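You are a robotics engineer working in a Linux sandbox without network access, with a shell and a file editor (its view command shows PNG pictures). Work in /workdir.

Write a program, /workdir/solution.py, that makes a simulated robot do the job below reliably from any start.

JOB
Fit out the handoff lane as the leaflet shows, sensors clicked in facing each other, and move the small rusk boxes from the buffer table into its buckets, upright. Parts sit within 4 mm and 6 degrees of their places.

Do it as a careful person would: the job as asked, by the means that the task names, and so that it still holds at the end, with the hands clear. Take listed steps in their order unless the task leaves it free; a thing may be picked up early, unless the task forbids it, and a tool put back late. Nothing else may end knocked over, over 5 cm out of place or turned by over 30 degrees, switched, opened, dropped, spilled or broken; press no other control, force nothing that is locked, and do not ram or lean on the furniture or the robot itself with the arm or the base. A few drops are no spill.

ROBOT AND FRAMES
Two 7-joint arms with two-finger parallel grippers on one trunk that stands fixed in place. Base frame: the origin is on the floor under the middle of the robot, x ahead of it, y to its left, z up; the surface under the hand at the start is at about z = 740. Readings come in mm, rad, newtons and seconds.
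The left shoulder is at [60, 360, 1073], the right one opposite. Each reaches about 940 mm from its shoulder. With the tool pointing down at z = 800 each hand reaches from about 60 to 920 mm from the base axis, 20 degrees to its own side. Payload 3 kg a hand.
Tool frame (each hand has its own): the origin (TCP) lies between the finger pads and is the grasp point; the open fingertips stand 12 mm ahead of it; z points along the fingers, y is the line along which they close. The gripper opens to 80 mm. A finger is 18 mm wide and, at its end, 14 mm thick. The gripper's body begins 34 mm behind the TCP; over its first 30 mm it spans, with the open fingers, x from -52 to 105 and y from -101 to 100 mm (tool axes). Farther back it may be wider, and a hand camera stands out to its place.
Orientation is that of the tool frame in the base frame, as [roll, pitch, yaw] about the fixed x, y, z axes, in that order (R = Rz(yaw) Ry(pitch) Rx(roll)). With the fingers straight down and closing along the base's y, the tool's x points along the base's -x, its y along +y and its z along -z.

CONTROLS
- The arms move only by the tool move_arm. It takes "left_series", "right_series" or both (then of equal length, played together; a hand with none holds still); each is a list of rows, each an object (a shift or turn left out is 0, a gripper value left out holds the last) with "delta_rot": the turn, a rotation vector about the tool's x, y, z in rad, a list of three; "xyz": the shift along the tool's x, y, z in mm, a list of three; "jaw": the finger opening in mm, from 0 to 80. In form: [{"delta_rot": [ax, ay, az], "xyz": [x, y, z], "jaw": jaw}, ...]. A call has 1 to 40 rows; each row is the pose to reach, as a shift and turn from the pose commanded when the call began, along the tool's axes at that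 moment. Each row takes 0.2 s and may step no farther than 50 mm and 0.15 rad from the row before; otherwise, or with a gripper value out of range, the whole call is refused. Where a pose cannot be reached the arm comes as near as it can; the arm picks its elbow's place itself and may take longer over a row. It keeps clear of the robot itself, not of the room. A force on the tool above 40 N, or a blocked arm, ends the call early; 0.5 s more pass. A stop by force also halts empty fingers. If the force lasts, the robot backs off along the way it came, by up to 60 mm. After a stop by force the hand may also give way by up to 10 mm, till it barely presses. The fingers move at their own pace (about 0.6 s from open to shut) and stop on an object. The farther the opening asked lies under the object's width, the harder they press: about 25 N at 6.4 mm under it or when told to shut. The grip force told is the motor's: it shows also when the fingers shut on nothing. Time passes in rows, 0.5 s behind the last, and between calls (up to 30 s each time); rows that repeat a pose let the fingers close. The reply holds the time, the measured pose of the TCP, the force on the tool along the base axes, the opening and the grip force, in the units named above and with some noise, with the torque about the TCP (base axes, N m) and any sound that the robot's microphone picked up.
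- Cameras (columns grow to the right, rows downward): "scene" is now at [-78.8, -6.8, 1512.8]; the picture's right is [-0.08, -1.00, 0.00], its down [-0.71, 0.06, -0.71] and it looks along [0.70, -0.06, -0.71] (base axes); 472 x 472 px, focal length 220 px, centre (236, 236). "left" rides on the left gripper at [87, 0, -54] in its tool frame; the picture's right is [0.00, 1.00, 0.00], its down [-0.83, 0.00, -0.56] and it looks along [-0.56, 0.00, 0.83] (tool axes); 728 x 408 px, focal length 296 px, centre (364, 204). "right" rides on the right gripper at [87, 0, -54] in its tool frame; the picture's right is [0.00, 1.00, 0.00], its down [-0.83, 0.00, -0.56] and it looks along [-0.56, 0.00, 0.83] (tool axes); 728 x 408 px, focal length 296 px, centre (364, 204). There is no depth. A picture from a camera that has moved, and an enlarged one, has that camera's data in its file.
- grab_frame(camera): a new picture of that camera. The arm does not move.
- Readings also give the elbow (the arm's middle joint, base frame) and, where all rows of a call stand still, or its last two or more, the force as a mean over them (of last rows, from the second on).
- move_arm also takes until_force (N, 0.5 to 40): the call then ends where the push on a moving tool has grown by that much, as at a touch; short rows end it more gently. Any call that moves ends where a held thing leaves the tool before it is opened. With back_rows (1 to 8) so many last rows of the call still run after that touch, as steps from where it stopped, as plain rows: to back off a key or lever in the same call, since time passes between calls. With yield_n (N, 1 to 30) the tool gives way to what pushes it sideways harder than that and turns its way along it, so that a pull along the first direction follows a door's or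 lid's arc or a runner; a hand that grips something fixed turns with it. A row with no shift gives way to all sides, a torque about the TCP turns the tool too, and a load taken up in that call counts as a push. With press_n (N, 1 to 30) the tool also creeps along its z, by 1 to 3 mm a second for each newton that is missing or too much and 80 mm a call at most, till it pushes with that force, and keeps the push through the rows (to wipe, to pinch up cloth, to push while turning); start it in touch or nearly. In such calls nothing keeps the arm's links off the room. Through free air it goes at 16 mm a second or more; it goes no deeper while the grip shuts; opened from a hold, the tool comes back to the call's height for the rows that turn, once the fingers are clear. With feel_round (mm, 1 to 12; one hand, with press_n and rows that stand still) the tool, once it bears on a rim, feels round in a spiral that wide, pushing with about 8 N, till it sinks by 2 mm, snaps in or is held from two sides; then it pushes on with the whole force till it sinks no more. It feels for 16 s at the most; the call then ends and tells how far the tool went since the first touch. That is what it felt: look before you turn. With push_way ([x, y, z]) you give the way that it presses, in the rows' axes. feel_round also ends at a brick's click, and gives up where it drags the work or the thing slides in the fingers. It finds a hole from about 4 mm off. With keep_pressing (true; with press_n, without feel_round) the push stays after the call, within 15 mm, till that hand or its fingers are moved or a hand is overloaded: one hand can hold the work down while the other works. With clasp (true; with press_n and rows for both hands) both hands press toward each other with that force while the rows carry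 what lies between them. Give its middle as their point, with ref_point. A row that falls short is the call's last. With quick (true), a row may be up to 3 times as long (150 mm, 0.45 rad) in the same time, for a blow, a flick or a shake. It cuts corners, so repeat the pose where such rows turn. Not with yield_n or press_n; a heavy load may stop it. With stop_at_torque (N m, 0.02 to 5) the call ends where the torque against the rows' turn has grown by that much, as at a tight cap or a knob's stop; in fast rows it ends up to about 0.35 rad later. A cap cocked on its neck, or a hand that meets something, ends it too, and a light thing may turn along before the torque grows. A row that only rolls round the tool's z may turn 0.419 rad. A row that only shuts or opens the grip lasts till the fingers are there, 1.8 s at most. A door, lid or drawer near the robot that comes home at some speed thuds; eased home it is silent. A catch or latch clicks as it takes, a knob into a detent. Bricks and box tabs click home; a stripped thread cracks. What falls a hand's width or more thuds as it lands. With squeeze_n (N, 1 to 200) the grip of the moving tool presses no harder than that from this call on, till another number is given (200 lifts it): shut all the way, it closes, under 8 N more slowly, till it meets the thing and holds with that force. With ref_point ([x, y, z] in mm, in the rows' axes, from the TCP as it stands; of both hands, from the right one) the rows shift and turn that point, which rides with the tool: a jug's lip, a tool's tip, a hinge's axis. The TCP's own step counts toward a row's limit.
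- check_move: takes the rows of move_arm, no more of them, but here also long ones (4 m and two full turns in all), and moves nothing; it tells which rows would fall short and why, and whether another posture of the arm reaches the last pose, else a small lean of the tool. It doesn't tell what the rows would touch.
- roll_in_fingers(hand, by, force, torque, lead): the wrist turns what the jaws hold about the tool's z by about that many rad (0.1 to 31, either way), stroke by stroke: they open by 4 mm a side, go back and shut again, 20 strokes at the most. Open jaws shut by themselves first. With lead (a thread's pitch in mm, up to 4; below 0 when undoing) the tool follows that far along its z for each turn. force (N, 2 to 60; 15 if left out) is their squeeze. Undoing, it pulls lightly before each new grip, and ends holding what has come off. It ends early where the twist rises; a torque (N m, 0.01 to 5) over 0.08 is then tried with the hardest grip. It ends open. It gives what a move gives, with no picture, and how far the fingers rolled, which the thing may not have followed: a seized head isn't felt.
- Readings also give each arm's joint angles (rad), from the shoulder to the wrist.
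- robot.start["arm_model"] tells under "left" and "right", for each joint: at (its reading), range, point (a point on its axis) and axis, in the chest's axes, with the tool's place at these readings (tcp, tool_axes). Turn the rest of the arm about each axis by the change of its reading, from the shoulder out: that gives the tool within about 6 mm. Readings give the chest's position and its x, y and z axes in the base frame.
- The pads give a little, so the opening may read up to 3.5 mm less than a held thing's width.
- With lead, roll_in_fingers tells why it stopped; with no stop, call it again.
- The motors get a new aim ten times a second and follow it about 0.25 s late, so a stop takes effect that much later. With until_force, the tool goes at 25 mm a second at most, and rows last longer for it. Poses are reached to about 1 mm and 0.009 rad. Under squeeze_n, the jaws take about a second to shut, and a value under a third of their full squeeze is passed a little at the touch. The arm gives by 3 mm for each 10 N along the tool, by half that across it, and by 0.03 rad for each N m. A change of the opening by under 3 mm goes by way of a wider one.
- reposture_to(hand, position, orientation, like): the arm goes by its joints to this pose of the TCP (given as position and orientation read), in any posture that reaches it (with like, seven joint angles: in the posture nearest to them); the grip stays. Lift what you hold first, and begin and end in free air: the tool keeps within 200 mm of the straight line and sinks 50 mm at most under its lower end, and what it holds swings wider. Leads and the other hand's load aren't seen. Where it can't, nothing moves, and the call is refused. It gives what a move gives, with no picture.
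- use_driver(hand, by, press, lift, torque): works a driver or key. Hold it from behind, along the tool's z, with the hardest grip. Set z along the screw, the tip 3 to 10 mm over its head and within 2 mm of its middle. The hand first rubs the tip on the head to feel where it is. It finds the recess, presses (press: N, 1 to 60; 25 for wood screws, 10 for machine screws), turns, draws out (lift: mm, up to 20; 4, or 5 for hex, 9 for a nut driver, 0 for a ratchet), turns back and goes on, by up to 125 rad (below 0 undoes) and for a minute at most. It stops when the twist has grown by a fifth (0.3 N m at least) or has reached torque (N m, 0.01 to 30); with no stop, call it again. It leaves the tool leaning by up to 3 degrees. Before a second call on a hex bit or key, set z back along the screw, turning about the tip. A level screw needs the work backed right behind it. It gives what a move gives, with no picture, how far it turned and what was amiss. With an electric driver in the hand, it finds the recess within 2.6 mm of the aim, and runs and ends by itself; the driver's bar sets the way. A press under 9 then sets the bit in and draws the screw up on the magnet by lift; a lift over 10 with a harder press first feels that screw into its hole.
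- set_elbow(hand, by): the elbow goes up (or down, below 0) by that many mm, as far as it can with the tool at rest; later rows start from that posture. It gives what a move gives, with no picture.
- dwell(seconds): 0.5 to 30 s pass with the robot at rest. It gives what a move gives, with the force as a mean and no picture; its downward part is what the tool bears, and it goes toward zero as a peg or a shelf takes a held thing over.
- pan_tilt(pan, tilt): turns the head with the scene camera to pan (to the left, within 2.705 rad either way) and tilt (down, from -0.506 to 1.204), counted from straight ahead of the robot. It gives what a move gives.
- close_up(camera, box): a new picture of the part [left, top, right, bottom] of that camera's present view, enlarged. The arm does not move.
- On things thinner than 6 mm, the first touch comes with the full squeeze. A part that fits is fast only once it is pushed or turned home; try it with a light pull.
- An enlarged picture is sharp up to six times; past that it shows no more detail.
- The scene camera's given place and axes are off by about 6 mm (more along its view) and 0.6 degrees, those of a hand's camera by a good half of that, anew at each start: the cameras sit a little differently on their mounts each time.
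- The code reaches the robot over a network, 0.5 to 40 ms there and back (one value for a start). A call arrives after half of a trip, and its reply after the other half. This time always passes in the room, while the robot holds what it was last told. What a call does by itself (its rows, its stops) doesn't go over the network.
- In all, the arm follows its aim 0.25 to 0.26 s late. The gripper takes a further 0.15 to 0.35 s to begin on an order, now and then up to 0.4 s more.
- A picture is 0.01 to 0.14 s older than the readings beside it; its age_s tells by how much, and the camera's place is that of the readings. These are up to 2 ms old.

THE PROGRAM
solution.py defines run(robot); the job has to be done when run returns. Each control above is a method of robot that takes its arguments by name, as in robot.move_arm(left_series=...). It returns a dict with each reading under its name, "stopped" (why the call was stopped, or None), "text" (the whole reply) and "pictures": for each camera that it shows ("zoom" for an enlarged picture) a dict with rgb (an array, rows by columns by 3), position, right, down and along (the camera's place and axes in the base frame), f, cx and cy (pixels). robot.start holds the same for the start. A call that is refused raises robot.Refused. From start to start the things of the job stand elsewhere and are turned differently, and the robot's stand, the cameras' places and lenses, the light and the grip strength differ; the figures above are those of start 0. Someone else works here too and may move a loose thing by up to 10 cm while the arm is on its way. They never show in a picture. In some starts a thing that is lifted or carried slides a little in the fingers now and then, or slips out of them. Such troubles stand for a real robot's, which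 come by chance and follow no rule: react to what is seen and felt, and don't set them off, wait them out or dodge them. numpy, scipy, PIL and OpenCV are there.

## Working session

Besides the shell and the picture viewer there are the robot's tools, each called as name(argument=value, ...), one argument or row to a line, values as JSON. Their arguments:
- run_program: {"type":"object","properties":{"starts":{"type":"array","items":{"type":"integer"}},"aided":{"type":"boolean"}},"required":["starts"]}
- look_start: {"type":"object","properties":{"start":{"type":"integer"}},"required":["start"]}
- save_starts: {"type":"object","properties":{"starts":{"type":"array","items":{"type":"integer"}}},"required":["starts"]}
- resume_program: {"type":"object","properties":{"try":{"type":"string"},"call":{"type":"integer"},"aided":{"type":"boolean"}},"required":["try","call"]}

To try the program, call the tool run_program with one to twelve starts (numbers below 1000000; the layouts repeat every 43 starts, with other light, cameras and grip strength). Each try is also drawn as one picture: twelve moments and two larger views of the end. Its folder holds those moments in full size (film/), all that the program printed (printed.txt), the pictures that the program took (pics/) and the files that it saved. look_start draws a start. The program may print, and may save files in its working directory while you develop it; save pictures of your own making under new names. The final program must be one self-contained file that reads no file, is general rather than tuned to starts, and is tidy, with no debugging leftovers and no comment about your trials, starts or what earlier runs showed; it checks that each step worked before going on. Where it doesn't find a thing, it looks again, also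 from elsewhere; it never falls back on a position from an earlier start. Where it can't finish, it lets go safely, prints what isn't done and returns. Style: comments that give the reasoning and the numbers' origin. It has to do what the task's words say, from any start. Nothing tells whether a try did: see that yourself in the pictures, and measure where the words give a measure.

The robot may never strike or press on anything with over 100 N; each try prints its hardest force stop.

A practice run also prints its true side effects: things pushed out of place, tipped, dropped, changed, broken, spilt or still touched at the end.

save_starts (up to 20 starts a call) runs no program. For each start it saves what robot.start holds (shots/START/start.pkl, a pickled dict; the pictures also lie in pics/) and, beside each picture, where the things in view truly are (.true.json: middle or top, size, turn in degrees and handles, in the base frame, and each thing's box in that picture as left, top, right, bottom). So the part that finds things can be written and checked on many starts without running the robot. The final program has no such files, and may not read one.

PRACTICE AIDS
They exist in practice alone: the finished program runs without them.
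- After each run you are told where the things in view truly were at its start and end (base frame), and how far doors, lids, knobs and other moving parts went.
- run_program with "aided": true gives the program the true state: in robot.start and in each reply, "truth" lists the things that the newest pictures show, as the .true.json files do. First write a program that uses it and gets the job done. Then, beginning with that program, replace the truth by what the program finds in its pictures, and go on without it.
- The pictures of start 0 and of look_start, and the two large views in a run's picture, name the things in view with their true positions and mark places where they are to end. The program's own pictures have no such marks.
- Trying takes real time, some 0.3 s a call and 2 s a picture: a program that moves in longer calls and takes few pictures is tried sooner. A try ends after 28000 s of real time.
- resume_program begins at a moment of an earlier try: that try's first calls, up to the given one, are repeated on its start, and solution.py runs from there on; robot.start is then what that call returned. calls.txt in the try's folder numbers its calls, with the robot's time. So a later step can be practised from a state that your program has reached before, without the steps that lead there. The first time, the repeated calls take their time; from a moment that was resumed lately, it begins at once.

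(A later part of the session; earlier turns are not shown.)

```bash
cd /workdir; cat src/a_geometry.py src/b_models.py src/c_vision.py
```

```text
"""Fits out the handoff lane as its leaflet shows and fills the buckets with rusk boxes.

The program finds the lane, calibrates both hand cameras on it, reads the leaflet and
maps the loose parts. Then it fills the places one by one in the leaflet's order: it plans
a grip that is free at both ends, looks at the part just before taking it, measures it
in the fingers, sets it down under a force guard and checks it in a picture.

Lengths are in mm and angles in rad. Poses are 4 x 4 matrices (or stacks of them) in the
lane frame: its origin is on the floor under the middle of the belt's studs, x points to
the machine, y to the left and z up.
"""
import itertools
from collections import Counter, namedtuple

import cv2
import numpy as np
from numpy.linalg import inv, norm
from scipy.spatial.transform import Rotation

# --------------------------------------------------------------------------- geometry

X, Y, Z = np.eye(3)
CORNERS = np.array(list(itertools.product((-1.0, 1.0), repeat=3)))
COMPASS = np.array([(np.cos(turn), np.sin(turn), 0) for turn in np.arange(12) * np.pi / 6])


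def pose(position=(0, 0, 0), turn=(0, 0, 0)):
    """The pose with this position and rotation vector; either may be a stack."""
    position, turn = np.broadcast_arrays(np.array(position, float), np.array(turn, float))
    poses = np.zeros(position.shape[:-1] + (4, 4))
    matrices = Rotation.from_rotvec(turn.reshape(-1, 3).copy()).as_matrix()
    poses[..., :3, :3] = matrices.reshape(position.shape + (3,))
    poses[..., :3, 3] = position
    poses[..., 3, 3] = 1
    return poses


def raised(frame, by):
    return pose(np.multiply.outer(by, Z)) @ frame


def turn_of(poses):
    """The rotation vector of a pose, or those of a stack."""
    return Rotation.from_matrix(poses[..., :3, :3].copy()).as_rotvec()


def apply(frames, points):
    """Points given in a frame, or in each of a stack, as seen from outside it."""
    origins = frames[..., None, :3, 3] if frames.ndim > 2 else frames[:3, 3]
    return np.asarray(points, float) @ frames[..., :3, :3].swapaxes(-1, -2) + origins


def unit(vectors):
    return vectors / np.maximum(norm(vectors, axis=-1, keepdims=True), 1e-9)


def dot(a, b):
    return np.sum(a * b, axis=-1)


def wrapped(angle, middle=0.0):
    return (angle - middle + np.pi) % (2 * np.pi) - np.pi + middle


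def ramp(value, zero, one):
    """Rises from 0 at `zero` to 1 at `one`; these may come in either order."""
    return np.clip((value - zero) / (one - zero), 0, 1)


def around(x, y, reach):
    """A square area, as (x from, to, y from, to)."""
    return x - reach, x + reach, y - reach, y + reach


def within(point, area):
    return area[0] < point[0] < area[1] and area[2] < point[1] < area[3]


class Solids:
    """A set of cuboids, given by their poses and half sizes."""

    def __init__(self, poses, halves):
        self.poses = np.reshape(poses, (-1, 4, 4))
        self.halves = np.reshape(halves, (-1, 3))

    @classmethod
    def spanning(cls, *spans):
        """Cuboids along the axes, each as (x from, to, y from, to, z from, to)."""
        spans = np.array(spans, float).reshape(-1, 3, 2)
        return cls(pose(spans.mean(2)), np.ptp(spans, axis=2) / 2)

    def __add__(self, other):
        return Solids(np.vstack([self.poses, other.poses]), np.vstack([self.halves, other.halves]))

    def moved(self, frames):
        """A copy of the set at each of these poses."""
        frames = np.reshape(frames, (-1, 1, 4, 4))
        return Solids(frames @ self.poses, np.tile(self.halves, (len(frames), 1)))

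    def corners(self):
        return apply(self.poses, CORNERS * self.halves[:, None])

    def bounds(self):
        reach = dot(abs(self.poses[:, :3, :3]), self.halves[:, None])
        return self.poses[:, :3, 3] - reach, self.poses[:, :3, 3] + reach

    def ending(self, low, high):
        """Those cuboids whose tops lie between these heights."""
        tops = self.bounds()[1][:, 2]
        chosen = (tops > low) & (tops < high)
        return Solids(self.poses[chosen], self.halves[chosen])

    def gaps(self, other, far):
        """Each cuboid's distance from the other set, up to `far`; overlaps count below 0.

        It is the widest gap along the 15 separating axes, so it never overstates.
        """
        (low, high), (other_low, other_high) = self.bounds(), other.bounds()
        near = np.ones((len(low), len(other_low)), bool)
        for k in range(3):
            near &= low[:, k, None] < other_high[:, k] + far
            near &= high[:, k, None] > other_low[:, k] - far
        i, j = np.nonzero(near)
        back = self.poses[i, :3, :3].swapaxes(1, 2)
        theirs = (back @ other.poses[j, :3, :3]).swapaxes(1, 2)
        offset = back @ (other.poses[j, :3, 3] - self.poses[i, :3, 3])[..., None]
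        ours = np.broadcast_to(np.eye(3), theirs.shape)
        crossed = np.cross(ours[:, :, None], theirs[:, None]).reshape(-1, 9, 3)
        crossed[dot(crossed, crossed) < 1e-6] = X
        axes = np.concatenate([ours, theirs, unit(crossed)], axis=1)
        apart = (abs(axes @ offset) - abs(axes) @ self.halves[i, :, None]
                 - abs(axes @ theirs.swapaxes(1, 2)) @ other.halves[j, :, None])
        gaps = np.full(len(low), float(far))
        np.minimum.at(gaps, i, apart.max(axis=(1, 2)))
        return gaps

    def gaps_at(self, frames, other, far=25):
        """The whole set's distance from the other one at each of these poses."""
        gaps = self.moved(frames).gaps(other, far)
        return gaps.reshape(np.shape(frames)[:-2] + (len(self.poses),)).min(-1)

    def hide(self, eye, points, grow=0.0):
        """Which points the cuboids, grown by so much all round, hide from the eye."""
        axes = self.poses[:, :3, :3]
        start = (eye - self.poses[:, None, :3, 3]) @ axes
        rays = (points - eye) @ axes + 1e-9
        halves = self.halves[:, None] + grow
        first, second = (-halves - start) / rays, (halves - start) / rays
        enter, leave = np.minimum(first, second).max(2), np.maximum(first, second).min(2)
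        return ((enter < leave) & (enter < 1) & (leave > 0)).any(0)


NOTHING = Solids(np.zeros((0, 4, 4)), np.zeros((0, 3)))
POINT = Solids(pose(), (0, 0, 0))


# ------------------------------------------------------------- the cell and its parts
# The sizes were measured in calibrated hand-camera pictures. The lane, the machine, the
# sensor holder and the buffer table are built onto one bench; the leaflet stands loose.

BENCH, BELT = 740.0, 780.0            # heights; the buffer table is level with the belt
ROWS = (117.0, 39.0, -39.0, -117.0)   # x of the pairs of studs, from the machine end on
RAIL_Y, RAIL_Z = 87.0, 814.0          # the rails lie on the shoulders of four posts
SOCKET_X, SOCKET_Y, SOCKET_Z = -117.0, 122.0, 820.0
TENON = 13.0                          # by so much a sensor's foot goes into its socket
BENCH_AREA = (-445, 400, -695, 695)
BUFFER_AREA = (-161, 161, 182, 438)
LANE_AREA = (-160, 160, -100, 100)
HOLDER_AREA, HOLDER_FLOOR = (145, 185, -460, -360), 745.0   # a sensor may stand in one of its slots
BUCKET_FLOOR, WALL = 11.0, 3.5        # the thickness of a bucket's floor and walls
BOX_PITCH = 41.0                      # from box to box in a bucket

STUDS = [(x, y) for x in ROWS for y in (40, -40)]
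POSTS = [(x, y) for x in (90, -90) for y in (RAIL_Y, -RAIL_Y)]
SOCKETS = [(SOCKET_X, y) for y in (SOCKET_Y, -SOCKET_Y)]


def column(x, y, half_x, half_y, bottom, top):
    return x - half_x, x + half_x, y - half_y, y + half_y, bottom, top


# The machine is taken 5 mm ample, as the hands pass along it at full speed.
MACHINE = Solids.spanning((161, 500, -165, 165, BENCH, 1016), (185, 500, -125, 125, 1016, 1150))
FIXTURES = MACHINE + Solids.spanning(
    (*BENCH_AREA, 600, BENCH), (*LANE_AREA, BENCH, BELT), (*BUFFER_AREA, BENCH, BELT),
    # the sensor holder, in three blocks with its two slots between them
    *(column(165, y, 20, half, BENCH, 757) for y, half in ((-367, 7), (-410, 24), (-453, 7))),
    *(column(*at, 3.5, 3.5, BELT, 788) for at in STUDS),
    *(column(*at, 7, 7, BELT, RAIL_Z) for at in POSTS),
    *(column(*at, 3, 3, RAIL_Z, 832) for at in POSTS),
    *(column(*at, 17, 14, BENCH, SOCKET_Z - TENON) for at in SOCKETS),
    *(column(x, y + wall, 17, 4.3, BENCH, SOCKET_Z) for x, y in SOCKETS for wall in (9.7, -9.7)))

# The hand behind the fingers, in the tool frame.
PALM = Solids.spanning(
    (-19, 19, -102, 102, -64, -34), (-32, 32, -104, 104, -110, -64),   # gripper body
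    (-52, -29, -16, 16, -79, -43),                                     # its plug
    (-46, 46, -46, 46, -300, -107), (-30, 30, -90, 0, -150, -110),     # wrist
    (19, 85, -8, 8, -100, -68),                                        # camera stalk
) + Solids.spanning((-13, 13, -13, 13, -13, 13)).moved(pose((93, 0, -65.5), Y * -0.6))
CAMERA = pose((86.7, 0, -53.7), Y * -0.5971) @ pose(turn=Z * np.pi / 2)  # as designed
PAD_HALF, PAD_TIP, PAD_HEEL = 9.0, 12.0, -5.0
OPEN = 80.0     # the widest opening
OPENING = 6.0   # the least by which the fingers open wider than a part, to pass it


def fingers(jaw, stroke=0.0):
    """Both fingers at this opening, 14 mm thick at the tip and slanting out to 26 mm, with the
    room that they sweep as they open by `stroke` more."""
    tiers = np.array([(PAD_HALF, 16.5, 4, PAD_TIP), (10, 21, -8, 4), (10.5, 26, -34, -8)])
    tiers[:, 1] += stroke / 2
    return Solids.spanning(*(
        column(0, side * (jaw + thick) / 2, half, thick / 2, back, front)
        for half, thick, back, front in tiers for side in (1, -1)))


def hand(jaw, stroke=0.0):
    return PALM + fingers(jaw, stroke)


def line(start, end, spacing=5.0):
    """Samples of a straight edge, as pairs of point and direction; corners are left out."""
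    start, along = np.array(start, float), np.subtract(end, start)
    count = int(np.clip(norm(along) / spacing, 3, 30))
    points = start + along * (np.arange(count)[:, None] + 0.7) / (count + 0.4)
    return np.stack([points, np.tile(unit(along), (count, 1))], axis=1)


def ring(x, y, z, radius, count=12):
    """Samples of a level circle."""
    turns = pose(turn=np.outer(np.arange(count) * 2 * np.pi / count, Z))
    return np.stack([turns[:, :3, 0] * radius + (x, y, z), turns[:, :3, 1]], axis=1)


def outline(span, spacing=5.0):
    """Samples of the edges of a cuboid, or of a rectangle where the span is flat."""
    corners = sorted(set(itertools.product(*np.reshape(span, (3, 2)))))
    return np.vstack([line(a, b, spacing) for a, b in itertools.combinations(corners, 2)
                      if np.count_nonzero(np.subtract(a, b)) == 1])


def surface(span, count=4):
    """A grid of points on each face of a cuboid, or on a rectangle where the span is flat."""
    span = np.reshape(span, (3, 2)).astype(float)
    inner = [np.linspace(low, high, 2 * count + 1)[1::2] for low, high in span]
    points = [point for k in range(3) if np.all(np.delete(np.ptp(span, axis=1), k) > 0)
              for point in itertools.product(*inner[:k], span[k], *inner[k + 1:])]
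    return np.unique(points, axis=0)


# The lane's edges: the sockets' rims and mouths are sharp; the belt's sides and slat joints
# are only good to half a millimetre.
SOCKET_EDGES = np.vstack([outline(column(*at, *halves, SOCKET_Z, SOCKET_Z), 2)
                          for at in SOCKETS for halves in ((17, 14), (8.5, 5.4))])
LANE_EDGES = np.vstack([SOCKET_EDGES] + [line((-150, y, BELT), (150, y, BELT)) for y in (69, -69)]
                       + [line((x, -65, BELT), (x, 65, BELT), 14) for x in range(-130, 131, 26)])

# The leaflet leans back by 30 degrees. Its frame lies on the bench under the middle of its
# last panel, FROM ABOVE, which shows the finished lane at a scale of 0.316.
SHEET = pose(turn=Y * np.radians(30))   # the print is this frame's plane x = 0
SHEET_EDGES = np.vstack(
    [outline((0, 0, -59.7, 361.3, 5, 306))]
    + [line((0, y, 14), (0, y, 275)) for y in np.linspace(-49.7, 352.3, 5)]
    + [line((0, -49.7, z), (0, 352.3, z)) for z in (14, 144.5, 275)])
STAND = Solids.spanning((0, 60, -65, 365, 0, 312)).moved(SHEET)


def on_plan(xs, ys):
    """Where the leaflet's plan shows these points of the lane, in the leaflet's frame."""
    return apply(SHEET, [(0, 0.316 * y, 71 + 0.316 * x) for x in xs for y in ys])


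class Kind:
    """A kind of part. Its frame has the origin under its middle as it stands upright.

    core: the span of its main cuboid; spans: its whole shape, if that is more
    faces: (axis, span, cost) for each slab that the pads can take between them
    patches: (colour, span) of what is painted or printed on it
    marks: points of which one must show when it is held, to fix its place in the hand
    alike: the axes about which half a turn leaves it looking the same
    rounding: the radius of its core's edges
    """

    def __init__(self, name, colour, core, faces, spans=None, edges=(), patches=(), marks=None,
                 alike=(Z,), rounding=0.0):
        self.name, self.colour = name, colour
        self.core = Solids.spanning(core)
        self.middle = self.core.poses[0, :3, 3]
        self.solids = Solids.spanning(*(spans or [core]))
        own = outline(core, 3 if rounding > 1 else 5)
        self.edges = np.vstack([own, *edges])
        self.radii = rounding * (np.arange(len(self.edges)) < len(own))
        self.patches = [(colour, core), *patches]
        self.paint = {shade: [surface(span, 6) for other, span in self.patches if other == shade]
                      for shade, _ in self.patches}
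        self.marks = np.array(marks or [self.middle], float)
        # Half turns about its middle: those that change nothing, and those that only its
        # details tell apart.
        self.twins, self.flips = (
            pose(self.middle, np.pi * np.array([0 * X, *axes])) @ pose(-self.middle)
            for axes in (alike, (X, Y, Z)[:4 // (len(alike) + 1) - 1]))
        self.grips, self.widths, self.costs = map(
            np.concatenate, zip(*(self.grips_on(*face) for face in faces)))
        # How it rests on each of its sides, with its middle over the origin; upright first.
        # Its ends count too: only by way of them can a rail that lies on its side be righted.
        sides = pose(turn=np.pi / 2 * np.array([0 * X, X, -X, Y, -Y, 2 * X])) @ pose(-self.middle)
        self.rests = [raised(side, -self.solids.moved(side).corners()[..., 2].min())
                      for side in sides]

    def edges_from(self, eye, among):
        """Where the chosen edges show from this point. A rounded edge shows where the line of
        sight grazes it, less the bit that is lost in shade, or else along its middle."""
        points, along, radii = self.edges[among, 0], self.edges[among, 1], self.radii[among, None]
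        outward = np.sign(points - self.middle) * (1 - abs(along))
        across = unit(np.cross(along, points - eye))
        side = dot(across, outward)[:, None]
        bulge = np.where(abs(side) >= 1, 0.87 * np.sign(side) * across, unit(outward))
< truncated lines 318-504 >
...(v * v - u * u) - field[..., 1] * 2 * u * v, 0)

    def segments(self, channel):
        """The straight edges in one colour channel, as the lines of sight to their two ends."""
        grey = np.log(self.tones(0.6)[..., channel])
        grey = cv2.normalize(grey, None, 0, 255, cv2.NORM_MINMAX, cv2.CV_8U)
        ends = cv2.createLineSegmentDetector().detect(grey)[0].reshape(-1, 2, 2)
        long = norm(ends[:, 0] - ends[:, 1], axis=1) > 10
        ends = ends[long & sample(self.clear(), ends).any(1)]
        rays = np.dstack([(ends - self.centre) / self.focal, np.ones(ends.shape[:2])])
        return rays @ self.camera[:3, :3].T


def sample(layer, pixels, how=cv2.INTER_LINEAR):
    """A layer's values at a 2-D array of pixels; OpenCV takes under 32767 rows at a time."""
    return np.concatenate([
        cv2.remap(layer, rows.astype(np.float32), None, how, borderMode=cv2.BORDER_REPLICATE)
        for rows in np.array_split(pixels, len(pixels) // 32000 + 1)])


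def edge_field(tones, blur):
    """The edges in a picture as vectors of twice their normal's angle, so that texture averages
    to nothing. All that are clearly steeper than the grain (0.015 a pixel) have length 1."""
    gx, gy = (cv2.Sobel(np.log(tones + 1), -1, *order, scale=1 / 8) for order in ((1, 0), (0, 1)))
    along, skew, power = (cv2.GaussianBlur(layer.mean(2), (0, 0), blur)
                          for layer in (gx * gx - gy * gy, 2 * gx * gy, gx * gx + gy * gy))
    return np.dstack([along, skew]) / (power[..., None] + 0.015 ** 2)


def rectangles(views, area, height, size, colour, cell=2.0, count=12):
    """Likely places of a level rectangle at this height, best first, as (score, pose).

    Every view is laid onto that plane, where only edges that really lie in it coincide.
    """
    margin = max(size) / 2 + 4 * cell
    xs, ys = (np.arange(area[k] - margin, area[k + 1] + margin, cell / 2) for k in (0, 2))
    plane = np.dstack([*np.meshgrid(xs, ys), np.full((len(ys), len(xs)), height)])
    total = np.zeros(plane.shape[:2] + (4,), np.float32)
    for view in views:
        pixels = view.pixels(plane)
        layers = np.dstack([edge_field(sample(view.tones(0.6), pixels), 1.2),
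                            sample(view.colour(colour), pixels), np.ones(plane.shape[:2])])
        total += layers * sample(view.clear(), pixels)[..., None]
    maps = (total[..., :3] / np.maximum(total[..., 3:], 1))[::2, ::2]

    long, short = (max(2, round(side / cell)) for side in size)
    half = int(norm(maps.shape[:2]) / 2)
    middle = (np.array(maps.shape[1::-1]) - 1) / 2
    found = []
    for angle in np.linspace(0, np.pi, int(np.clip(1.5 * max(long, short), 24, 90)), False):
        turn = pose(turn=Z * angle)[:2, :2]
        warp = np.c_[turn, middle - turn @ (half, half)]
        turned = cv2.warpAffine(maps, warp, (2 * half, 2 * half),
                                flags=cv2.INTER_LINEAR | cv2.WARP_INVERSE_MAP)
        across = turned[..., :2] @ np.float32([np.cos(2 * angle), np.sin(2 * angle)])
        ends, flanks = cv2.blur(across, (1, short | 1)), cv2.blur(-across, (long | 1, 1))
        sides = [np.roll(layer, way * round(side / cell / 2), axis) for way in (1, -1)
                 for layer, side, axis in ((ends, size[0], 1), (flanks, size[1], 0))]
        filled = cv2.blur(turned[..., 2], (long | 1, short | 1))
        score = (sum(sides) + np.minimum.reduce(sides)) / 5 * np.minimum(filled / 0.6, 1)
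        for row, col in np.argwhere((score > 0.2) & (score == cv2.dilate(score, np.ones((7, 7))))):
            x, y = warp @ (col, row, 1) * cell + (xs[0], ys[0])
            if within((x, y), area):
                found.append((float(score[row, col]), x, y, angle))
    best = []
    for score, x, y, angle in sorted(found, reverse=True):
        if len(best) < count and all(norm(at[:2, 3] - (x, y)) > min(size) / 2 for _, at in best):
            best.append((score, pose((x, y, height), Z * angle)))
    return best


def strange_edges(views, known, count=400):
    """Straight edges over the bench that belong to nothing known, as pairs of ends, best first.

    Any two segments in two views span an edge; the other views tell which of these are real.
    Every colour here stands out against steel in the red or the blue channel.
    """
    edges = []
    for channel in (0, 2):
        seen = [(view.eye, view.segments(channel)) for view in views]
        for (eye, rays), (other_eye, other_rays) in itertools.permutations(seen, 2):
            normals, other_normals = (unit(np.cross(r[:, 0], r[:, 1])) for r in (rays, other_rays))
            i, j = np.nonzero(abs(normals @ other_normals.T) < 0.99)   # flatter cuts are unsure
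            planes = other_normals[j, None]
            depths = dot(other_eye - eye, planes) / dot(rays[i], planes)
            ends = eye + rays[i] * depths[..., None]
            # Seen from the other camera, the edge's middle must lie between that segment's ends.
            sides = np.cross(other_rays[j], (ends.mean(1) - other_eye)[:, None])
            edges.append(ends[(dot(sides[:, 0], sides[:, 1]) < 0)
                              & ((ends[..., 2] > BENCH + 3) & (ends[..., 2] < BELT + 170)).all(1)])
    edges = np.vstack(edges)
    along = edges[:, 1] - edges[:, 0]
    points = edges[:, :1] + np.linspace(0.1, 0.9, 8)[:, None] * along[:, None]
    support = np.mean([view.edginess(points, unit(along)[:, None]) for view in views], axis=(0, 2))
    order = np.argsort(-support * np.minimum(norm(along, axis=1), 50) ** 0.25)[:10 * count]
    gaps = POINT.gaps_at(pose(points[order, ::3]), known, 5)
    return edges[order[(gaps.min(1) > -3) & (gaps.max(1) > 4)][:count]]


def tumbled(kind, views, edges, known, count=6):
    """Likely poses of a part that lies any way up, best first; they tell only how its core lies.

    Each edge is tried as each edge of the core, from either end and rolled in steps of 15
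    degrees. The best of those poses are then shaken into better ones.
    """
    halves = kind.core.halves[0]
    outlines = outline(np.c_[-halves, halves].ravel(), max(halves) / 4)
    outward = np.sign(outlines[:, 0]) * (1 - abs(outlines[:, 1]))

    def scores(poses):
        points = apply(poses, outlines[:, 0])
        along = outlines[:, 1] @ poses[:, :3, :3].swapaxes(1, 2)
        inside = apply(poses, CORNERS * halves * 0.6)
        edginess = paint = 0.0
        for view in views:
            eyes = (view.eye - poses[:, None, :3, 3]) @ poses[:, :3, :3]
            facing = ((eyes - outlines[:, 0]) * outward > 0).any(2)
            edginess += (view.edginess(points, along) * facing).sum(1) / (facing.sum(1) + 1)
            paint += sample(view.colour(kind.colour), view.pixels(inside)).mean(1)
        return edginess * paint

    def best(poses, count):
        rated = np.concatenate([scores(poses[k:k + 4000]) for k in range(0, len(poses), 4000)])
        poses = poses[np.argsort(-rated)[:20 * count]]
        return poses[Solids(pose(), halves - 3).gaps_at(poses, known, 1) > -1][:count]

    edges = np.vstack([edges, edges[:, ::-1]])
    along = edges[:, 1] - edges[:, 0]
    frames = pose(edges[:, 0], np.outer(np.arctan2(along[:, 1], along[:, 0]), Z)) @ pose(
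        turn=np.outer(-np.arcsin(unit(along)[:, 2]), Y))
    rolls = pose(turn=np.outer(np.radians(np.arange(0, 360, 15)), X))
    poses = []
    for order in itertools.permutations(range(3)):
        lay = pose(halves[list(order)])
        lay[:3, :3] = np.eye(3)[list(order)]
        lay[:3, :3] *= np.linalg.det(lay)
        share = norm(along, axis=1) / (2 * halves[order[0]])   # an edge often shows only in part
        poses.append((frames[(share > 0.2) & (share < 1.1), None] @ rolls @ lay).reshape(-1, 4, 4))
    poses = best(np.vstack(poses), 200) if sum(map(len, poses)) else []
    random, found = np.random.default_rng(0), []
    levers = norm(halves - np.diag(halves), axis=1)   # of the corners, about each axis
    while len(poses) and len(found) < count:
        near = norm(poses[:, :3, 3] - poses[0, :3, 3], axis=1) < 0.25 * max(halves)
        group, poses = poses[near][:10], poses[~near]
        for shift in (3, 2, 1.5, 1):
            shakes = pose(random.normal(0, shift, (60, 3)),
                          random.normal(0, shift, (60, 3)) / levers)
            group = best(np.vstack([group, (group[:, None] @ shakes).reshape(-1, 4, 4)]), 10)
        found.append(group[0] @ pose(-kind.middle))
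    return found


def crossings(view, pixels, normals, reach, keep=5):
    """The strongest edges that cross each normal within `reach` pixels of its point: their
    offsets along it and their weights, from 0 to 1."""
    step = max(0.5, reach / 30)
    offsets = step * np.arange(-int(reach / step) - 5, int(reach / step) + 6)
    lines = pixels[:, None] + offsets[:, None] * normals[:, None]
    sideways = normals[:, None, ::-1] * (1, -1) * max(1.2, step)
    profile = sum(sample(view.tones(step), lines + k * sideways, cv2.INTER_CUBIC)
                  for k in (-1, 0, 1))
    slope = norm(profile[:, 2:] - profile[:, :-2], axis=2)
    before, here, after = slope[:, :-2], slope[:, 1:-1], slope[:, 2:]
    contrast = norm((profile[:, 3:-1] - profile[:, 1:-3]) / profile[:, 2:-2], axis=2)
    weights = contrast ** 2 / (contrast ** 2 + 0.05 ** 2) * ((here >= before) & (here > after))
    curvature = np.minimum(before - 2 * here + after, -1e-6)
    summits = offsets[2:-2] + step * (before - after) / (2 * curvature)
    best = np.argsort(-weights, axis=1)[:, :keep]
    return np.take_along_axis(summits, best, 1), np.take_along_axis(weights, best, 1)


def align(views, edges, frames, guess, spread):
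    """Finds the unknowns that lay a model's edges onto those in the pictures.

    edges: for each view, the samples that it shows
    frames(unknowns): for each view, the model's pose in the camera's frame
    spread: how far each unknown may be from the guess (one standard deviation)
    Returns the unknowns and, for each sample, how well it is borne out (0 to 1).

    Each sample has several candidate edges, so the search is by sampling (cross-entropy),
    which is not caught by print or by the second edge of a thin wall; least squares on the
    edges that it settled on gives the last tenths of a millimetre.
    """
    def project(unknowns, shift=0.0):
        return [view.pixels(samples[:, 0] + shift * samples[:, 1], frame)
                for view, samples, frame in zip(views, edges, frames(unknowns))]

    def agreement(offsets, tolerance):
        misses = ((offsets[..., None] - marks) / tolerance[:, None]).astype(np.float32)
        return weights / (1 + misses * misses)

    pixels = project(guess)
    normals = [unit(ahead - at)[:, ::-1] * (1, -1)
               for at, ahead in zip(pixels, project(guess, 0.1))]
    nudged = np.array([np.vstack(project(guess + nudge / 100)) for nudge in np.diag(spread)])
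    slopes = 100 * dot(nudged - np.vstack(pixels), np.vstack(normals)).T
    # An edge is found to half a pixel, and the models are true to a quarter of a millimetre.
    finest = np.concatenate([np.maximum(0.5, 0.25 * view.focal / apply(frame, samples[:, 0])[:, 2])
                             for view, samples, frame in zip(views, edges, frames(guess))])
    reaches = np.split(2.5 * norm(slopes, axis=1) + 3 * finest, np.cumsum([len(e) for e in edges]))
    marks, weights = map(np.vstack, zip(*(
        crossings(view, at, normal, np.percentile(reach, 80))
        for view, at, normal, reach in zip(views, pixels, normals, reaches))))

    random = np.random.default_rng(0)
    mean, scatter = np.zeros(len(spread)), np.eye(len(spread))
    some = random.permutation(len(slopes))[:400]
    for _ in range(12):
        wobble = np.sqrt(dot(slopes @ scatter, slopes))
        if np.all(wobble < finest):
            break
        tries = random.multivariate_normal(mean, scatter, 400)
        misses = (((tries @ slopes[some].T)[..., None] - marks[some])
                  / np.hypot(finest, wobble / 3)[some, None]).astype(np.float32)
        scores = (weights[some] / (1 + misses * misses)).max(2).mean(1) - 0.002 * dot(tries, tries)
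        best = tries[np.argsort(-scores)[:20]]
        mean, scatter = best.mean(0), 0.25 * scatter + np.cov(best.T)
    for widen in (2, 2, 1.5, 1.5, 1, 1, 1):
        fits = agreement(slopes @ mean, finest * widen)
        chosen = np.take_along_axis(marks, fits.argmax(1)[:, None], 1)[:, 0]
        # Neighbouring samples share their errors, so some ten of them count as one.
        trust = slopes.T * fits.max(1) ** 2 / finest ** 2 / 10
        mean = np.linalg.solve(trust @ slopes + np.eye(len(mean)), trust @ chosen)
    return guess + mean * spread, agreement(slopes @ mean, finest * 1.5).max(1)


# evidence: how well the pose is borne out, from 0 to 1. weight: how much it explains, which
# tells the better one of two readings of the same thing.
Fit = namedtuple("Fit", "pose evidence weight")
PAINTED = 0.6   # the share of its colour that a patch shows at least; the rest is print and marks


def fit(kind, guess, views, spread, others, tool=None, scale=1.0):
    """Fits a part to these views.

    `spread` holds the three shifts and three turns by which the guess may be off, along and
    about the lane's axes at the part's middle, or those of the `tool` that holds it. Of a held
    part only the main colour counts: at that slant its glossy marks mirror the room.
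    `scale` tells how far the part is squeezed along each of its axes.
    """
    pivot = pose(apply(guess, kind.middle)) if tool is None else tool

    def placed(change):
        return pivot @ pose(change[:3], change[3:]) @ inv(pivot) @ guess

    def shown(view, points):
        at = placed(change)
        return view.shows(apply(at, points), others + kind.solids.moved(at))

    change = np.zeros(6)
    for narrowing in (1, 0.25):
        sights = [(view, kind.edges_from(apply(inv(placed(change)), view.eye),
                                         shown(view, kind.edges[:, 0]))) for view in views]
        sights = [(view, edges * scale) for view, edges in sights if len(edges) > 12]
        if not sights:
            return Fit(guess, 0.0, 0.0)
        views, edges = zip(*sights)
        change, agreement = align(
            views, edges, lambda change: [inv(view.camera) @ placed(change) for view in views],
            change, narrowing * np.array(spread, float))
    paints = []
    for colour in kind.paint if tool is None else [kind.colour]:
        seen = [view.paint(colour, apply(placed(change), points[shown(view, points)]))
                for view in views for points in kind.paint[colour]]
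        shares, areas = zip(*seen, (PAINTED, 30))   # a patch that hardly shows has no say
        paints.append(np.average(shares, weights=areas) / PAINTED)
    weight = np.sum(agreement - 0.3) * np.prod(paints)   # chance alone bears an edge out to 0.3
    return Fit(placed(change), agreement.mean() * min(1, *paints), weight)
```

```bash
cd /workdir; sed -n 160,252p src/b_models.py; sed -n 1,100p src/c_vision.py
```

```text
        outward = np.sign(points - self.middle) * (1 - abs(along))
        across = unit(np.cross(along, points - eye))
        side = dot(across, outward)[:, None]
        bulge = np.where(abs(side) >= 1, 0.87 * np.sign(side) * across, unit(outward))
        return np.stack([points + radii * (bulge - outward), along], axis=1)

    def shifted_grips(self, back=0.0, skew=0.0, axis=Z):
        """Its grips drawn back along the fingers and turned askew, and their widths."""
        widths = (self.widths + 2 * PAD_HALF * abs(np.sin(skew))) / np.cos(skew)
        return self.grips @ pose(-back * Z, skew * axis), widths

    def grips_on(self, axis, span, cost):
        """Tool poses that hold this slab, with its width and what speaks against each.

        They come from a grid of points on its face, closer together near the borders, and of
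        directions in its plane.
        """
        span = np.reshape(span, (3, 2)).astype(float)
        middle, halves = span.mean(1), np.ptp(span, axis=1) / 2
        inward = np.array([-3, 0, 3, 6, 10, 14, 19, 40, 60, 80, 95, 110])
        ticks = [half - inward[inward < half - 2] for half in halves]
        ticks = [np.unique(np.r_[0, tick, -tick]) for tick in ticks]
        ticks[axis] = [0]
        points = middle + np.array(list(itertools.product(*ticks)))
        level = pose(turn=np.multiply([(Z, -Z), (0 * Z, 2 * Z), (X, -X)][axis], np.pi / 2))
        leans = pose(turn=np.outer(np.radians(np.arange(0, 360, 7.5)), Y))
        tools = (pose(points)[:, None, None] @ level[:, None] @ leans).reshape(-1, 4, 4)

        pads = apply(tools, surface((-PAD_HALF, PAD_HALF, 0, 0, PAD_HEEL, PAD_TIP), 5))
        depth = np.delete(halves - abs(pads - middle), axis, axis=2).min(2)
        cover = (depth > 0).mean(1)
        cameras = tools @ CAMERA
        in_camera = apply(inv(cameras), self.marks)
        facing = (cameras[:, None, 2, 3] - self.marks[:, 2]) * (self.marks - self.middle)[:, 2] >= 0
        # The picture reaches 1.23 and 0.69 focal lengths from its centre; a tenth is margin.
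        framed = (abs(in_camera[..., :2]) < in_camera[..., 2:] * (1.1, 0.6)).all(2)
        # Nearer to the part than some 25 mm the camera shows nothing sharp.
        in_sight = (facing & framed).any(1) & (POINT.gaps_at(cameras, self.solids, 30) > 27)
        usable = (cover > 0.45) & in_sight
        usable[usable] = hand(2 * halves[axis] + OPENING).gaps_at(tools[usable], self.solids, 3) > 2
        # A pad well inside the face forgives a slide; a grip over the middle does not sag.
        lever = norm((tools[:, :3, 3] - self.middle)[:, :2], axis=1)
        costs = cost + 2 * (1 - cover) + 1.5 * ramp(depth.mean(1), 14, 0) + lever / 40
        return tools[usable], np.full(usable.sum(), 2 * halves[axis]), costs[usable]


def box_kind(colour):
    """Bold print tells which way is up: the name on the lid (the bottom is blank), the name
    high on the front and back, and the barcode low on the sides."""
    core = (-24, 24, -20, 20, 0, 75)
    prints = [(-8, 8, -14, 14, 75, 75), *((x, x, -14, 14, 53, 60) for x in core[:2]),
              *((-20, 20, y, y, 11, 21) for y in core[2:4])]
    return Kind(colour + " box", colour, core, [(0, core, 0), (1, core, 0), (2, core, 3)],
                patches=[("print", span) for span in prints], rounding=0.6)


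def bucket_kind():
    """Its walls are chamfered over their top 3 mm; two holes take the studs."""
    core = (-28.5, 28.5, -65, 65, 0, 33)
    sides = [column(x, 0, WALL / 2, 65, BUCKET_FLOOR, 33) for x in (26.75, -26.75)]
    ends = [column(0, y, 28.5, WALL / 2, BUCKET_FLOOR, 33) for y in (63.25, -63.25)]
    faces = [(0, core, 0), *((0, side, 0) for side in sides), *((1, end, 0) for end in ends),
             *((2, column(x, 0, 8, 65, 0, 33), 2) for x in (24, -24))]   # from bottom to rim
    edges = [outline(column(0, 0, 25, 61.5, z, z)) for z in (30, BUCKET_FLOOR)]
    edges += [ring(0, y, z, 4.25) for y in (40, -40) for z in (0, BUCKET_FLOOR)]
    return Kind("bucket", "grey", core, faces, [core[:5] + (BUCKET_FLOOR,)] + sides + ends, edges)


def rail_kind():
    core = (-130, 130, -8, 8, 0, 20)
    holes = [(x, 0, z) for x in (90, -90) for z in (0, 20)]   # they go right through
    return Kind("rail", "green", core, [(1, core, 0), (2, core, 0)],
                edges=[ring(*hole, 3.5, 20) for hole in holes],
                marks=holes + [(130, 0, 10), (-130, 0, 10)], alike=(X, Y, Z))


def sensor_kind(name, colour, core, front, patches, edges):
    """A sensor looks along its x; `front` is its lens or plate, and it stands on a tenon."""
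    tenon = (-5, 5, -8, 8, 0, TENON)
    thickened = (core[0], front[1], *core[2:])
    faces = [(1, core, 0), (0, thickened, 1.5), (2, (-8, 8, -10, 10, 0, core[5]), 3)]
    return Kind(name, colour, core, faces, [core, front, tenon],
                [outline(tenon[:4] + (0.5, TENON), 2), *edges], patches, alike=(), rounding=1.8)


BOXES = {colour: box_kind(colour) for colour in ("red", "yellow", "blue")}
BUCKET, RAIL = bucket_kind(), rail_kind()
LAMP, PLATE = (1, 9, -9, 9, 57.8, 57.8), (7.9, 7.9, -15, 15, 24, 60)
EYE = sensor_kind("eye", "black", (-10, 10, -15, 15, TENON, 57), (10, 11.5, -9, 9, 33, 52),
                  [("red", LAMP), ("red", (11.5, 11.5, -6, 6, 36, 48))],
                  [outline(LAMP, 2), ring(0, 42.4, 11.5, 9.3, 20)[..., [2, 0, 1]]])
REFLECTOR = sensor_kind("reflector", "orange", (-7, 7, -18, 18, TENON, 63), (7,) + PLATE[1:],
                        [("grey", PLATE)], [outline(PLATE, 2)])


# ----------------------------------------------------------------------------- vision

# Hue (middle and half width, degrees) and least saturation of the printed colours in a
# balanced picture, wide enough for faces in shade.
HUES = {"red": (2, 14, 0.5), "orange": (22, 11, 0.55), "yellow": (42, 12, 0.6),
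        "green": (135, 25, 0.35), "blue": (221, 14, 0.45)}


class View:
    """A picture, its camera's pose, and the fingers that cover a part of it."""

    def __init__(self, picture, camera, cover=NOTHING, gains=1.0):
        self.rgb = np.asarray(picture["rgb"] * gains, np.float32)
        self.focal = picture["f"]
        self.centre = np.array([picture["cx"], picture["cy"]]) - 0.5   # as a pixel's index
        self.size = np.array(self.rgb.shape[1::-1])
        self.camera, self.cover = camera, cover
        self.layers = {}

    @property
    def eye(self):
        return self.camera[:3, 3]

    def pixels(self, points, frame=None):
        """Where points fall in the picture; those behind the camera fall far outside it."""
        local = apply(inv(self.camera) if frame is None else frame, points)
        depth = local[..., 2:]
        return np.where(depth > 10, local[..., :2] / np.maximum(depth, 10) * self.focal
                        + self.centre, -1e4)

    def inside(self, pixels, margin=3):
        return ((pixels > margin) & (pixels < self.size - 1 - margin)).all(-1)

    def shows(self, points, others=NOTHING):
        """Which points are in the picture and hidden neither by the fingers nor by `others`."""
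        return (self.inside(self.pixels(points)) & ~self.cover.hide(self.eye, points, 1.0)
                & ~others.hide(self.eye, points, -0.4))

    def tones(self, blur):
        """The picture blurred by about so many pixels, and lifted so that the grain in dark
        places does not pass for contrast."""
        blur = 0.6 * 1.5 ** round(np.log(max(blur / 0.6, 1)) / np.log(1.5))
        if blur not in self.layers:
            self.layers[blur] = cv2.GaussianBlur(self.rgb, (0, 0), blur) + 25
        return self.layers[blur]

    def colour(self, name):
        """How much each pixel has this colour, from 0 to 1."""
        if name not in self.layers:
            smooth = cv2.GaussianBlur(self.rgb, (0, 0), 0.8) + 2
            hue, saturation, value = cv2.split(cv2.cvtColor(smooth, cv2.COLOR_RGB2HSV))
            if name in HUES:
                middle, width, least = HUES[name]
                off = abs((hue - middle + 180) % 360 - 180)
                share = ramp(off, width + 3, width - 3) * ramp(saturation, least - 0.1, least)
            elif name == "belt":   # bluer than the steel that fills most of the picture
                blueness = np.log(smooth[..., 2] / smooth[..., 0])
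                share = (ramp(blueness - np.median(blueness), 0.08, 0.2)
                         * ramp(saturation, 0.55, 0.45))
            elif name == "black":
                share = ramp(value, 75, 50)
            else:
                share = ramp(saturation, 0.45, 0.3) * ramp(value, 35, 55)
            self.layers[name] = share.astype(np.float32)
        return self.layers[name]

    def paint(self, colour, points):
        """How far a patch through these points has this colour, or "print", and its area in the
        picture, less the blurred border."""
        pixels = self.pixels(points).astype(np.float32)
        if len(pixels) < 9:
            return 0.0, 0.0
        narrow, wide = sorted(cv2.minAreaRect(pixels)[1])
        if colour == "print":   # bold print makes the tones vary by 0.25 to 0.7, plain card by 0.03
            share = 3 * norm(np.log(sample(self.tones(0.6), pixels[None])[0]).std(0))
        else:
            share = sample(self.colour(colour), pixels[None]).mean()
        return share, wide * max(narrow - 2, 0)

    def clear(self):
        """1 where the picture shows the room, 0 where it shows the fingers."""
        if "clear" not in self.layers:
            mask = np.ones(self.rgb.shape[:2], np.float32)
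            for corners in self.pixels(self.cover.corners()):
                cv2.fillConvexPoly(mask, cv2.convexHull(corners.astype(np.int32)), 0)
            self.layers["clear"] = cv2.erode(mask, np.ones((9, 9)), borderValue=0)
        return self.layers["clear"]

    def edginess(self, points, directions):
        """How well edges through these points and along these directions show, up to 1."""
        if "edges" not in self.layers:
            self.layers["edges"] = edge_field(self.tones(0.6), 1.3) * self.clear()[..., None]
        pixels = self.pixels(points)
        u, v = np.moveaxis(unit(self.pixels(points + directions) - pixels), -1, 0)
        field = sample(self.layers["edges"], pixels)
        return np.maximum(field[..., 0] * (v * v - u * u) - field[..., 1] * 2 * u * v, 0)

    def segments(self, channel):
```

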